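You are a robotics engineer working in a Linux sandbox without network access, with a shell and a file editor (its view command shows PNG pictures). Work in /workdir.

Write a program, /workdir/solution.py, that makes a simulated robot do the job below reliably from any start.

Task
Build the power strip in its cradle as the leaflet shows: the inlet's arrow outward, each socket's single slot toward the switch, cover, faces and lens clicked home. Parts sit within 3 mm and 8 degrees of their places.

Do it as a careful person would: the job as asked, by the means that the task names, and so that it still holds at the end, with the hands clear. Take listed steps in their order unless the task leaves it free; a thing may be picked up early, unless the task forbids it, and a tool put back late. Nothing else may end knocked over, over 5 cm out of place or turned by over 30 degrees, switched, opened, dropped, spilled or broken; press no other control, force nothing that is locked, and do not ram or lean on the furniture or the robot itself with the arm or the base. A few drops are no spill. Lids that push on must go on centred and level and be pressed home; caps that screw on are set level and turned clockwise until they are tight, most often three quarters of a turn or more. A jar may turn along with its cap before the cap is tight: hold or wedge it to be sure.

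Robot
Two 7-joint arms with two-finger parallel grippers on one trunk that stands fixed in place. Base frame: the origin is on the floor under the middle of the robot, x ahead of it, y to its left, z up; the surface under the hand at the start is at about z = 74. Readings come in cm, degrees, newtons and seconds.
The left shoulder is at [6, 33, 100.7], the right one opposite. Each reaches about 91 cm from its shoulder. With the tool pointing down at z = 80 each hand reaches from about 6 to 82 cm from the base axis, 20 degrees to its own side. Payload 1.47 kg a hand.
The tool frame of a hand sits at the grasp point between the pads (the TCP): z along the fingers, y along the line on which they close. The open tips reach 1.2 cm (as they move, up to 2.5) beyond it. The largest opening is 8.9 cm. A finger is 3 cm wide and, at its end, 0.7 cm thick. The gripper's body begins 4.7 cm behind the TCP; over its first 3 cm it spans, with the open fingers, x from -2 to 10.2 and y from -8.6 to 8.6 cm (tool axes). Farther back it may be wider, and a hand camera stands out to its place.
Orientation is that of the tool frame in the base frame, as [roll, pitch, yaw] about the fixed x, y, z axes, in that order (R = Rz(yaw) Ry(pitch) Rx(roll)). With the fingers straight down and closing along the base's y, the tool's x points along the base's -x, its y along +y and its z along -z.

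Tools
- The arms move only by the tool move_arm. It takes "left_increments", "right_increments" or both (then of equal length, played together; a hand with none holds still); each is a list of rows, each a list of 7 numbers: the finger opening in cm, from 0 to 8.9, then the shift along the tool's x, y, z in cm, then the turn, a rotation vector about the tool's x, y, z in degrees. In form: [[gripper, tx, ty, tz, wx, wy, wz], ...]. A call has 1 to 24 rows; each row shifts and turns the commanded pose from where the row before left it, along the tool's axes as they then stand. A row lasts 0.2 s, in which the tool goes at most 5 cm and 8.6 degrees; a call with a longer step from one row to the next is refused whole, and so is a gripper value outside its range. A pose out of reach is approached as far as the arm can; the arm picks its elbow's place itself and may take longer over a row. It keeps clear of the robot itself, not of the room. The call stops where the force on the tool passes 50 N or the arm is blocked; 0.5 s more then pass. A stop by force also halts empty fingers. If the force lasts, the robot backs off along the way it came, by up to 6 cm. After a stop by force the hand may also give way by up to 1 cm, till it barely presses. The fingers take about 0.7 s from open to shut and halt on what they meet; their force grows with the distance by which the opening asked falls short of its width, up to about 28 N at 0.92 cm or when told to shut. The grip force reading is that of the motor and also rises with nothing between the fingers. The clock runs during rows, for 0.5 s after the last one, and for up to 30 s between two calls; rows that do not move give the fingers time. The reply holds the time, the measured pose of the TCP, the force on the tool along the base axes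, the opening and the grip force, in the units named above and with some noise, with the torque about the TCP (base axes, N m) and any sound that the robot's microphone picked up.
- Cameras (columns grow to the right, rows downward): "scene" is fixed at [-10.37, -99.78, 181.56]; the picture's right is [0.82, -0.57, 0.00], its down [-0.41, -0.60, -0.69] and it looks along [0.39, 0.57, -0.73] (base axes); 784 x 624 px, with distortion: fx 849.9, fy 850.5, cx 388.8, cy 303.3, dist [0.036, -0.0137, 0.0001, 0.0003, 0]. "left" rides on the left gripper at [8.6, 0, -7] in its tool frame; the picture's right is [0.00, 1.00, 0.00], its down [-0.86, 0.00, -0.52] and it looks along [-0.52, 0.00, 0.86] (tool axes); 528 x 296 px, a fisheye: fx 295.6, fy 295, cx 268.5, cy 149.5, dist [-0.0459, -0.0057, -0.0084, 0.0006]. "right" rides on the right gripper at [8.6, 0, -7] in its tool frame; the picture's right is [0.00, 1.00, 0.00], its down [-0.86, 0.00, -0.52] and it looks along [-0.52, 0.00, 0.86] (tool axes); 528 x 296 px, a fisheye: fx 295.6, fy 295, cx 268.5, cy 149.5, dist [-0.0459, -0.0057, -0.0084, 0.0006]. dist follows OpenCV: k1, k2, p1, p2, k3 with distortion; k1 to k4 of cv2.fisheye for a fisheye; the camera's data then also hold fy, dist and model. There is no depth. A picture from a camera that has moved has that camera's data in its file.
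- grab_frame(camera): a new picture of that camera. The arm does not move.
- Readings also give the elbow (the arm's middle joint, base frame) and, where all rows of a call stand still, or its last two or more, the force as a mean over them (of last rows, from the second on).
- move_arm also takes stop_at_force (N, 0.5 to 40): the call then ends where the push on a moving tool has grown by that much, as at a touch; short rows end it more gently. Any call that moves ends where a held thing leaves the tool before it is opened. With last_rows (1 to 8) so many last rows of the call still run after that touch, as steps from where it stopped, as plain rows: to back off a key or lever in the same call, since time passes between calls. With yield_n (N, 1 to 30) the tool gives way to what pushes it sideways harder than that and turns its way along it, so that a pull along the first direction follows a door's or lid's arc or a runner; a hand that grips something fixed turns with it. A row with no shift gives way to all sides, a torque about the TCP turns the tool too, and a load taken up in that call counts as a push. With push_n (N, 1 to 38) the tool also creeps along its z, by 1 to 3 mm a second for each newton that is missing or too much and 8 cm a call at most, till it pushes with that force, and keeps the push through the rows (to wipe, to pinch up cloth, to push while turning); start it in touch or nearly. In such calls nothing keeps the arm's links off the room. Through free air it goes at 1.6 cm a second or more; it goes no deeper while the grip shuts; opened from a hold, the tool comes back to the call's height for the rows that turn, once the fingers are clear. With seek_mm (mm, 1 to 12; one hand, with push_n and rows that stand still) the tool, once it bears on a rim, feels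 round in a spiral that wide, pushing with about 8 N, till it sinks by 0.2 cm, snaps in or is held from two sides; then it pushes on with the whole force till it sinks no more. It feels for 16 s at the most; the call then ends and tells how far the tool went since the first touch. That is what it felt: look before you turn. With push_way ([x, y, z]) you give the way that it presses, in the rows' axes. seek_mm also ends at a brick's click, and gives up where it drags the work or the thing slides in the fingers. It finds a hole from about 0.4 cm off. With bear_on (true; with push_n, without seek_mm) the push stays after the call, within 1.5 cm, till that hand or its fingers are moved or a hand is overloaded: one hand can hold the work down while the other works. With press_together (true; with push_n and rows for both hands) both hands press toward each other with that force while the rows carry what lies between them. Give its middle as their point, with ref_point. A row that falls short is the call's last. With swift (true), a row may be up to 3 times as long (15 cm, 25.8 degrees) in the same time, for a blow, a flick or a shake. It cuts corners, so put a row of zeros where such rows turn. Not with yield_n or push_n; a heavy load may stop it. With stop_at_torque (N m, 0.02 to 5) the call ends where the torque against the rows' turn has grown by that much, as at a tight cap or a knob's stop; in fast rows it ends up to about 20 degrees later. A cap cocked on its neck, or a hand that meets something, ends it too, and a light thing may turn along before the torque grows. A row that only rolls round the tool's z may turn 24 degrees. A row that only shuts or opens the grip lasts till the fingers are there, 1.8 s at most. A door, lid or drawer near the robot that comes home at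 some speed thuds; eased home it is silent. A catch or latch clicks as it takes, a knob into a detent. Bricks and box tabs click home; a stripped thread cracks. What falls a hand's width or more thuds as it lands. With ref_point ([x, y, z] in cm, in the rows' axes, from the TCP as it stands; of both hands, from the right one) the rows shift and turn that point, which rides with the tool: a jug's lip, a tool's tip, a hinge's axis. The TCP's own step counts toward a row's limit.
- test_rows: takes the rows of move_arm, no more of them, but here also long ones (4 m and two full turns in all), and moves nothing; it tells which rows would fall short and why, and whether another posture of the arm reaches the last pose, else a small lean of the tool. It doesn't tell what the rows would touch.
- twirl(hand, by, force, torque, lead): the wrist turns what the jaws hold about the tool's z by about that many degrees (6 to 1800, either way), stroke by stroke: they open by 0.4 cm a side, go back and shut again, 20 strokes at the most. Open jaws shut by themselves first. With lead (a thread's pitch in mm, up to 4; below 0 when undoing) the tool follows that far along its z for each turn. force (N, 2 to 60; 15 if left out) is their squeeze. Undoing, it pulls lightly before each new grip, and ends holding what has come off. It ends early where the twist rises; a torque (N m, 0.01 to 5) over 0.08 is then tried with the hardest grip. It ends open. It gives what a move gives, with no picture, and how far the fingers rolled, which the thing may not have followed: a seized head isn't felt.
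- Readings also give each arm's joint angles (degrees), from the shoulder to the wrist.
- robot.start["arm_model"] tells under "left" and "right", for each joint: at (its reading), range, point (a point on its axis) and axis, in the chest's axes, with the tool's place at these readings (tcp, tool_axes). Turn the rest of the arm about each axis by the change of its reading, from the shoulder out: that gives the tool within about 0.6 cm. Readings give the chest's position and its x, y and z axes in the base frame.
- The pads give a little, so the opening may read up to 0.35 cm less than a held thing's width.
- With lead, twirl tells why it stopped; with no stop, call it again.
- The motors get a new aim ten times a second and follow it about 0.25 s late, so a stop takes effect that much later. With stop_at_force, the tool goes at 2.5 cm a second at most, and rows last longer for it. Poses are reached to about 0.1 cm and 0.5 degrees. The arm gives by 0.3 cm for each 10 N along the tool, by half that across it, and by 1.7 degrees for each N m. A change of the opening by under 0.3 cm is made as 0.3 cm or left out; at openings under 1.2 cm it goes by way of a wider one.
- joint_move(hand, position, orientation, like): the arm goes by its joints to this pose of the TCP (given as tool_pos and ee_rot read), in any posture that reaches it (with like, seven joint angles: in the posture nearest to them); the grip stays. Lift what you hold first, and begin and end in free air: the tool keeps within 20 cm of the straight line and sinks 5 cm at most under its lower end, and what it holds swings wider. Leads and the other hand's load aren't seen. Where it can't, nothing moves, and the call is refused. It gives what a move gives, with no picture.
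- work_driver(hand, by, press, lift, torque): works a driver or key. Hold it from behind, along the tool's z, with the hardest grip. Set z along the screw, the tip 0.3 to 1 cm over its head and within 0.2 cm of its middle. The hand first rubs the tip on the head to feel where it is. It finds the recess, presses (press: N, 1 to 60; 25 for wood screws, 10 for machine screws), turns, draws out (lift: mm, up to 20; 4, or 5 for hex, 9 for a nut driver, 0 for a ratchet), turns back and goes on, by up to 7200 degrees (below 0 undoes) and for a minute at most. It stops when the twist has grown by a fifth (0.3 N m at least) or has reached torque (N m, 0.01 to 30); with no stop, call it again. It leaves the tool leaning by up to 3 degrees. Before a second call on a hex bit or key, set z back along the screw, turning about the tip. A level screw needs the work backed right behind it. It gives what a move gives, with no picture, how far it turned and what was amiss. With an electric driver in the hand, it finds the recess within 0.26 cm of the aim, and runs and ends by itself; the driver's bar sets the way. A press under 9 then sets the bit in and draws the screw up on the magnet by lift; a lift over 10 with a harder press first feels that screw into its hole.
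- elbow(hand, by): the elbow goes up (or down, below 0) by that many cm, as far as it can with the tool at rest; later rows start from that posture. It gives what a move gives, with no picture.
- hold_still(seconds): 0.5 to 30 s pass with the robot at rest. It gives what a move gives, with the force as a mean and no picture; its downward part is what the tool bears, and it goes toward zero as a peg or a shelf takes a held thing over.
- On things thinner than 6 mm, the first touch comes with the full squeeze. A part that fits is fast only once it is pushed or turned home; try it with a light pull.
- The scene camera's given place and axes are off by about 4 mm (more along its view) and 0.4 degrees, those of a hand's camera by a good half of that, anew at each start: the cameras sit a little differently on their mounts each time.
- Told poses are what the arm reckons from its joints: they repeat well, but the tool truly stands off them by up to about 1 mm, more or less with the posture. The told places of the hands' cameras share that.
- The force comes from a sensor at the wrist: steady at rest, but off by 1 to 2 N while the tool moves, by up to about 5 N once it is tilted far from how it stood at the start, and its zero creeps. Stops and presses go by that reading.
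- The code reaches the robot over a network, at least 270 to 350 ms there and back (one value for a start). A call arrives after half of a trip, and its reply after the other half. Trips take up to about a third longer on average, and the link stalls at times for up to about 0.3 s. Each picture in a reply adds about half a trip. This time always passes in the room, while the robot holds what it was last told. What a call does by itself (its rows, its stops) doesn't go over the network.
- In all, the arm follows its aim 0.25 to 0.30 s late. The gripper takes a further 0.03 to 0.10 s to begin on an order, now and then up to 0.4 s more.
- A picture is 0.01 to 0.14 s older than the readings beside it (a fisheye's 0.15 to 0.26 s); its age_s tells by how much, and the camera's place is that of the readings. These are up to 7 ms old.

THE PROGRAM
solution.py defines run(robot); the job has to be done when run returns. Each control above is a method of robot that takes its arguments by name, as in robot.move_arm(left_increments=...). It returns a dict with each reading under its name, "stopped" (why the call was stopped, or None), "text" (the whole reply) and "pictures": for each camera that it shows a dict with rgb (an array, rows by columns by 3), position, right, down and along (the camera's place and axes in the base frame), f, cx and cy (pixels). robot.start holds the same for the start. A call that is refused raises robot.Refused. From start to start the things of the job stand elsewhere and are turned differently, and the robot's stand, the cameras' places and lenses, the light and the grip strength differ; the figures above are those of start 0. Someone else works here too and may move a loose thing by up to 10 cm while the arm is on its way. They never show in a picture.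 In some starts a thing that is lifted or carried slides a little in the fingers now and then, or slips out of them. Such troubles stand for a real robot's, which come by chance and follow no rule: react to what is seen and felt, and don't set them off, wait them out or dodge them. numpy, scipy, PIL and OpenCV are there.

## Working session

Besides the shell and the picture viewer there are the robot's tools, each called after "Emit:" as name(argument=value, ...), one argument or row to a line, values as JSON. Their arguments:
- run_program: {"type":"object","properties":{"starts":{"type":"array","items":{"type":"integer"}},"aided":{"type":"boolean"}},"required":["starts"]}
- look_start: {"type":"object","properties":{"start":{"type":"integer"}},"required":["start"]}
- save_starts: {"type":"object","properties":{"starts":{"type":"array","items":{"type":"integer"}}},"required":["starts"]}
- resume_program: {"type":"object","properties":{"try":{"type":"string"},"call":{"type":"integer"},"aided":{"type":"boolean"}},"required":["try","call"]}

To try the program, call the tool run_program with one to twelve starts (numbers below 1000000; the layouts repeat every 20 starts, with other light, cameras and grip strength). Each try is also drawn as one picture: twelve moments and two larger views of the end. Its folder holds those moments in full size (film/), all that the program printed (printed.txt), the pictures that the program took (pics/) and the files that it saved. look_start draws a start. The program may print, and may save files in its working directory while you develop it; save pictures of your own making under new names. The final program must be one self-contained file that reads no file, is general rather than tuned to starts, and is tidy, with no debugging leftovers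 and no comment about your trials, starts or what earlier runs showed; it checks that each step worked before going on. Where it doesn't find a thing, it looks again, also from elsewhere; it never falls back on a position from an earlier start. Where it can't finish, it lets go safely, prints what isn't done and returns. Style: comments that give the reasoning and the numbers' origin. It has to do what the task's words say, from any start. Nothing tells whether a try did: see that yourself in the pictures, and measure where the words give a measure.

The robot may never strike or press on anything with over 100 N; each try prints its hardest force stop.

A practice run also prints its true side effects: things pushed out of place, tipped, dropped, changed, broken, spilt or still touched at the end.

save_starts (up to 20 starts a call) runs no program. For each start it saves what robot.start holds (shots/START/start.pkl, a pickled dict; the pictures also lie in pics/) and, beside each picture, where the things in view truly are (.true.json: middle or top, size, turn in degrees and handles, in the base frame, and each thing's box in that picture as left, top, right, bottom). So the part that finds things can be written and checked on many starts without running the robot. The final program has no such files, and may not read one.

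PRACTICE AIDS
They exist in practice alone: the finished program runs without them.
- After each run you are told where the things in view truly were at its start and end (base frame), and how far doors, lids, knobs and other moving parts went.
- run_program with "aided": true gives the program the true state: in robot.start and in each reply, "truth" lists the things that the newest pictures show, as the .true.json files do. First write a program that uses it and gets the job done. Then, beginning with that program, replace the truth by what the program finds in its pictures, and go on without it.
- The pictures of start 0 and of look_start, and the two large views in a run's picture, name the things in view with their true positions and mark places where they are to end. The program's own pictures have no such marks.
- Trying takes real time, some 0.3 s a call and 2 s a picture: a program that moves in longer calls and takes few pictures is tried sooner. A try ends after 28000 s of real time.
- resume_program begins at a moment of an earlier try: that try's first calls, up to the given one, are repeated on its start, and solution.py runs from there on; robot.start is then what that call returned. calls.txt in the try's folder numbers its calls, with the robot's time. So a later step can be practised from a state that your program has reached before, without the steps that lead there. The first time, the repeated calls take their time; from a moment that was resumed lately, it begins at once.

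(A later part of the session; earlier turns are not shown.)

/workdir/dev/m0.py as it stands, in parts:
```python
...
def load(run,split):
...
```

View /tmp/a.png

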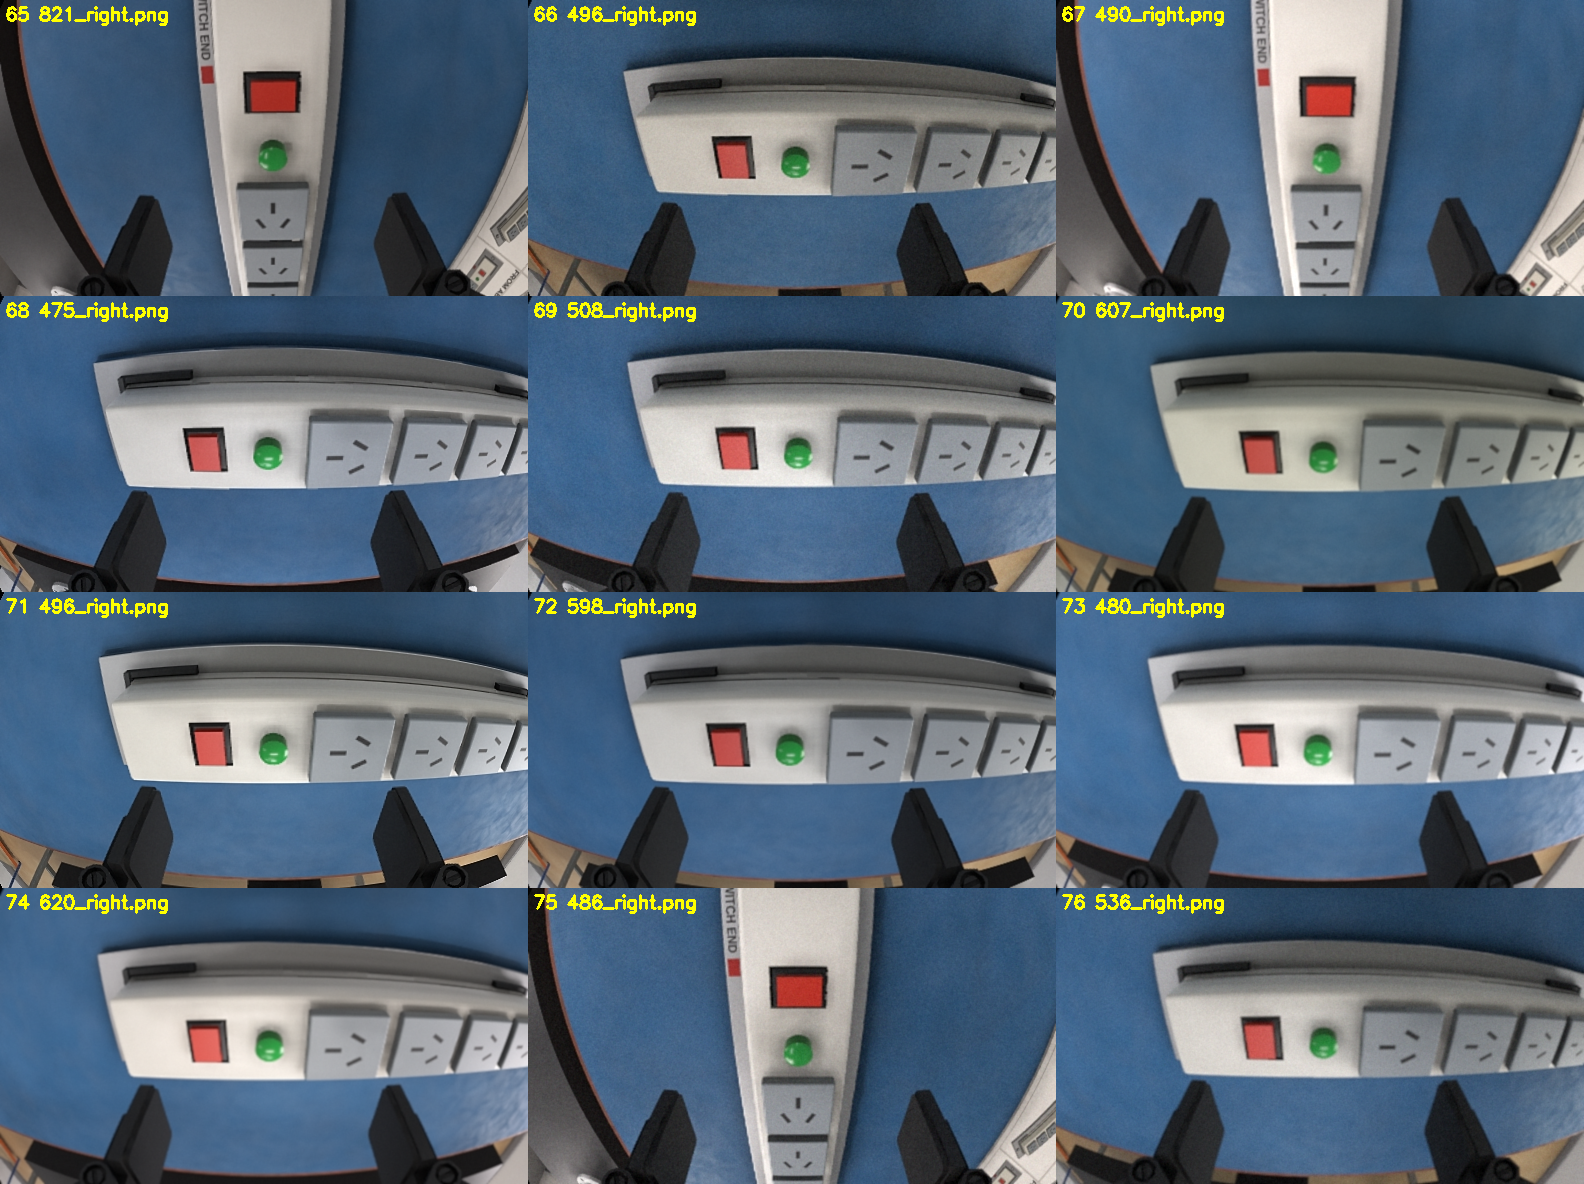

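View /workdir/runs/049_start65/film.png

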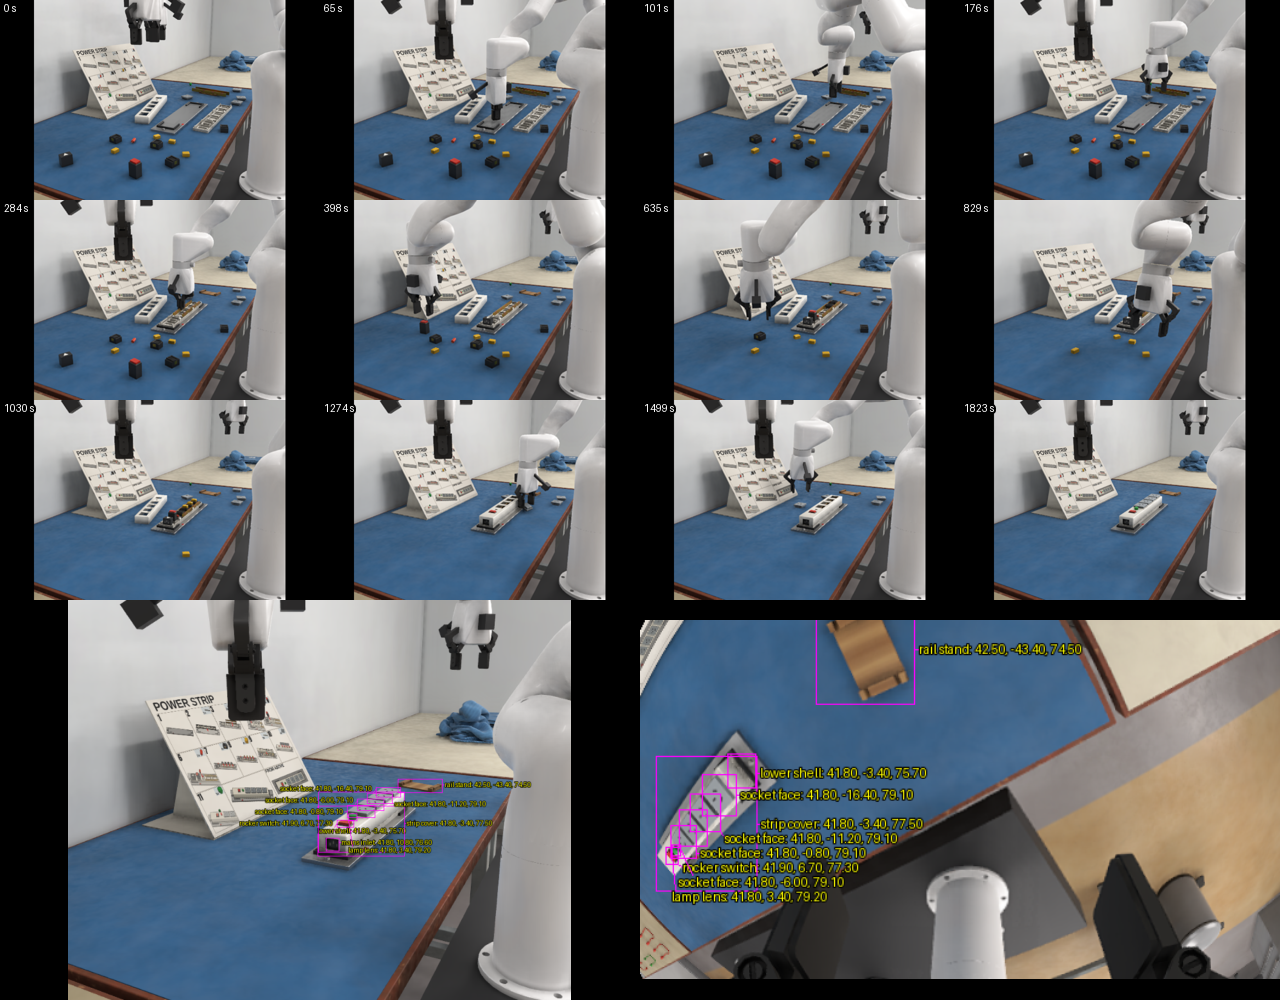

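```bash
cd /workdir; cat > /tmp/m2.py <<'E'
import glob,cv2,numpy as np,json
def pics(s): return sorted(glob.glob('/workdir/runs/049_start%d/pics/*.png'%s),key=lambda f:int(f.split('/')[-1].split('_')[0]))
def lab(f,s):
    im=cv2.imread(f); cv2.putText(im,'%d %s'%(s,f.split('/')[-1]),(5,20),0,.6,(0,255,255),2); return im
def save(I,fn): cv2.imwrite(fn,np.vstack([np.hstack(I[i:i+3]) for i in range(0,len(I),3)]))
save([lab(pics(s)[-5],s) for s in (66,68,69,71,73,76)],'/tmp/b.png')
I=[]
for s,(x,y) in {65:(41.8,-3.4),67:(41.8,-3.4),70:(51.8,-3.4),72:(51.8,-3.4),74:(46.8,-8.4),75:(41.8,-3.4)}.items():
    P=pics(s); hit=[]
    for i,f in enumerate(P):
        try: d=json.load(open(f[:-4]+'.json'))
        except Exception: continue
        p=np.array(d['position'])+17*np.array(d['along'])
        if abs(p[0]-x)<.6 and 75.5<p[2]<78 and abs(p[1]-y-14.2)<.6: hit.append(i)
    I.append([lab(P[hit[-1]+k],s) for k in (0,3)])
save([I[k][j] for b in (0,3) for j in (0,1) for k in range(b,b+3)],'/tmp/a.png')
E
python3 /tmp/m2.py; cmp solution.py final_v5.py && python3 dev/tidy.py; grep -n -i "open(\|pickle\|truth\|trial\|start [0-9]\|dbg\|imwrite\|import os" solution.py
```

```text
long [] dbg []
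unused defs ['run']
unused attrs set()
unused globals set()
```

View /tmp/a.png

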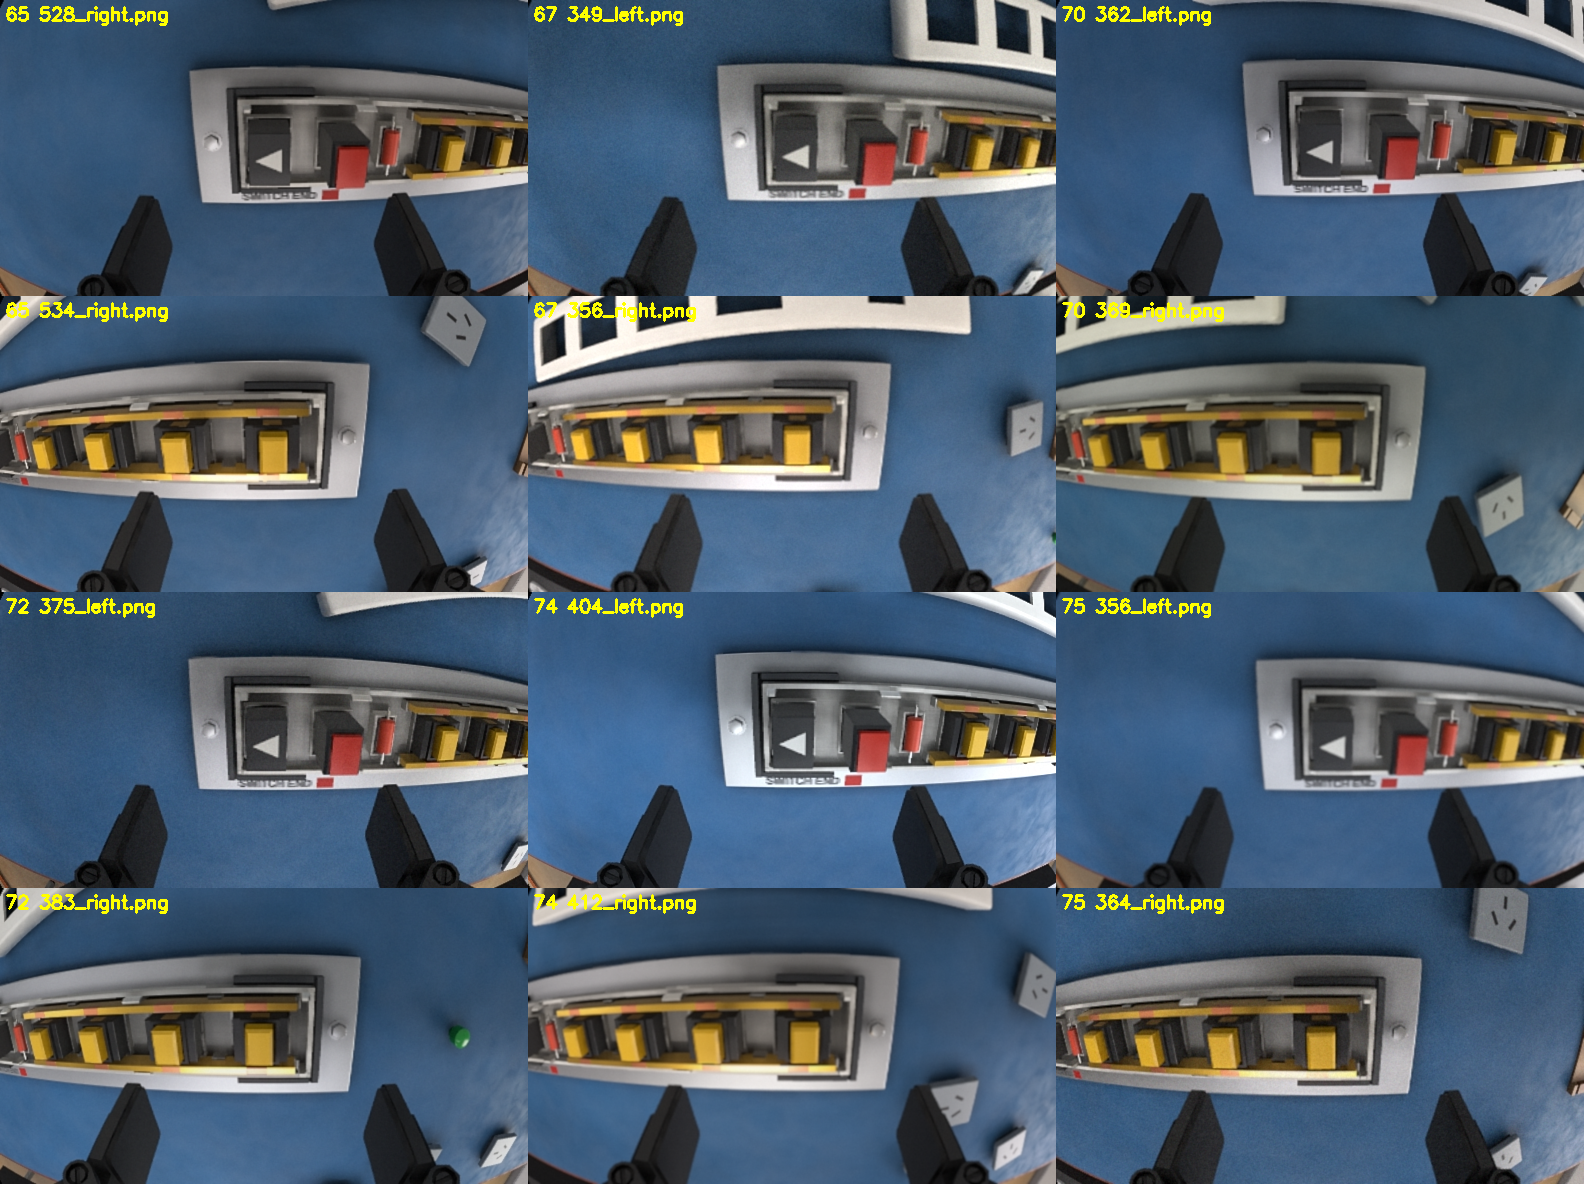

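View /tmp/b.png

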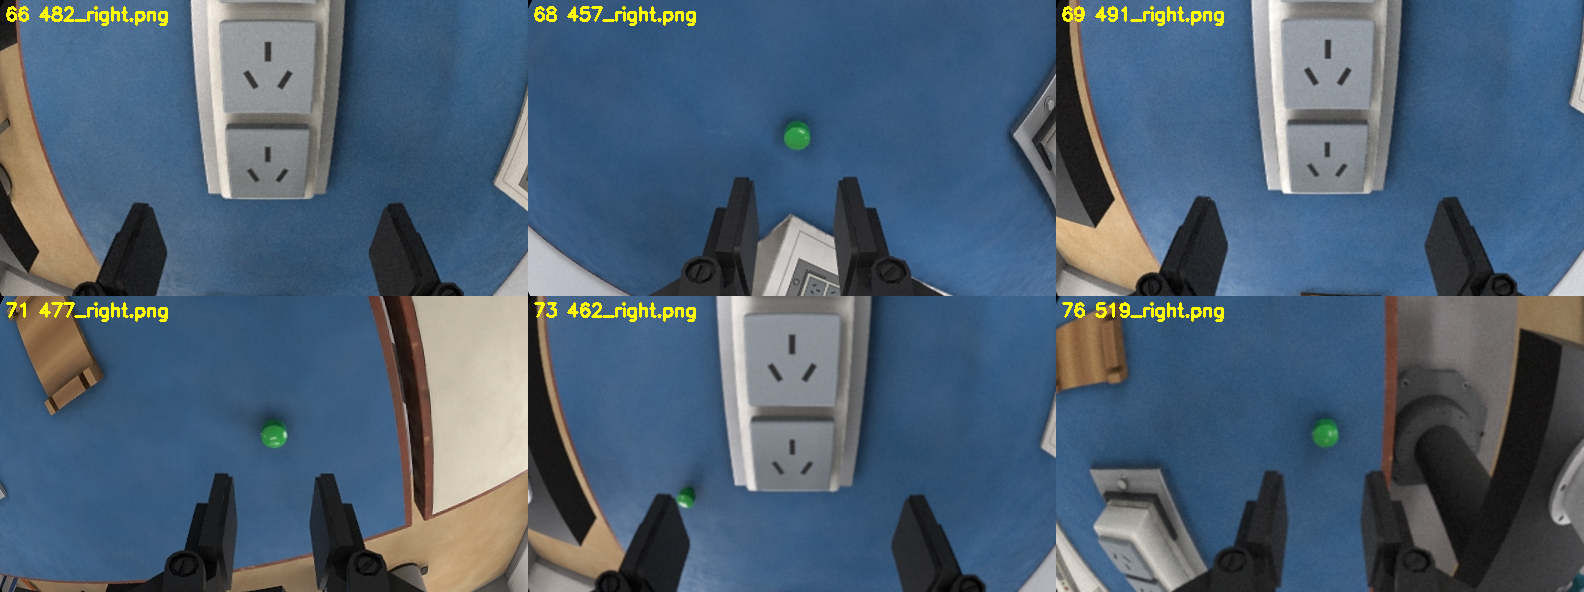

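```bash
cd /workdir; sed -i 's/\[-5\],s) for s in (66,68,69,71,73,76)/[-6],s) for s in (68,71,76)/' /tmp/m2.py; python3 /tmp/m2.py; cmp solution.py runs/049_start65/solution.py && echo "solution.py is the tested file"; cat runs/049_start*/printed.txt | sort | uniq -c
```

```text
solution.py is the tested file
     12 The strip is built.
      1 Trying again: the contact block is not between the fingers
      1 Trying again: the contact block slipped out of the fingers
      1 Trying again: the shell is not between the fingers
      1 Trying again: the shutter is not between the fingers
      2 Trying again: the shutter slipped out of the fingers
      1 Trying again: the socket face is not home
      4 Trying again: the socket face slipped out of the fingers
      1 Trying again: the switch slipped out of the fingers
      1 Trying again: the toppled socket face slipped out of the fingers
```

View /tmp/b.png

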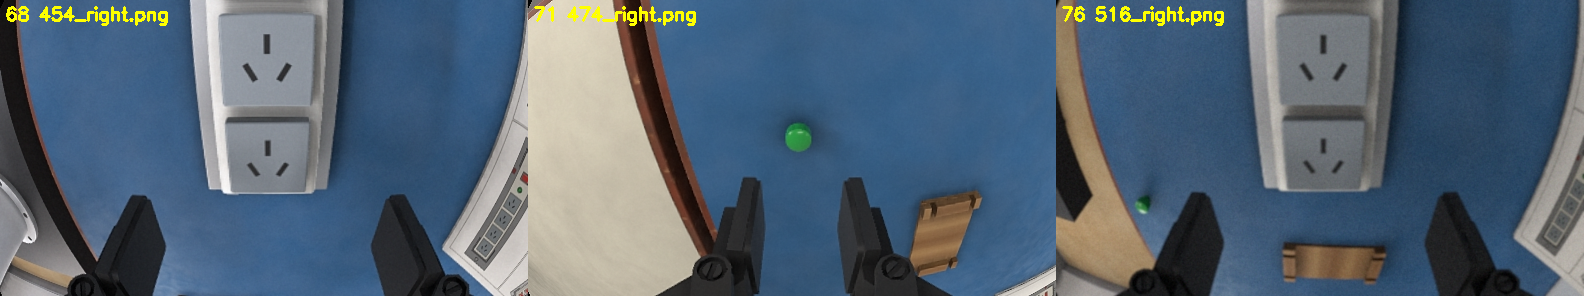

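```bash
cd /workdir; sed -i 's/lab(pics(s)\[-6\],s) for s in (68,71,76)/lab(pics(71)[-s],71) for s in (7,8,9)/' /tmp/m2.py; python3 /tmp/m2.py
```

```text
(no output)
```

View /tmp/b.png

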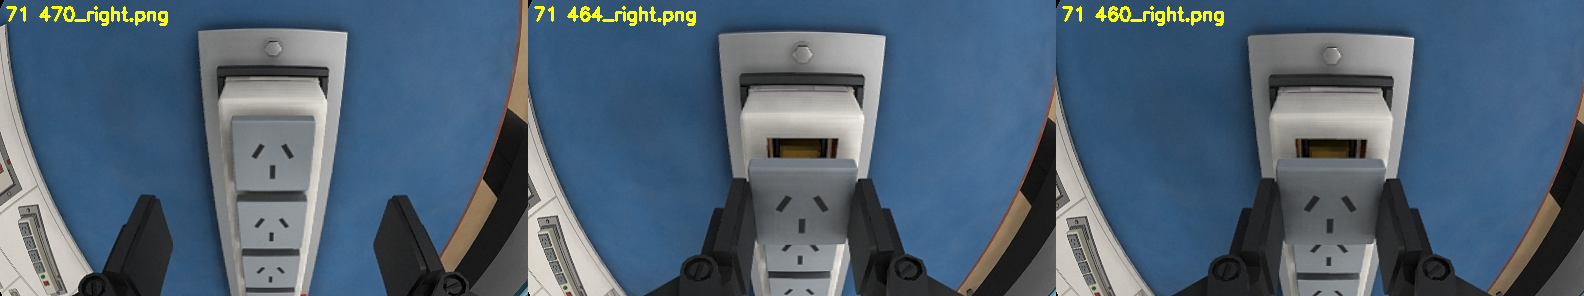

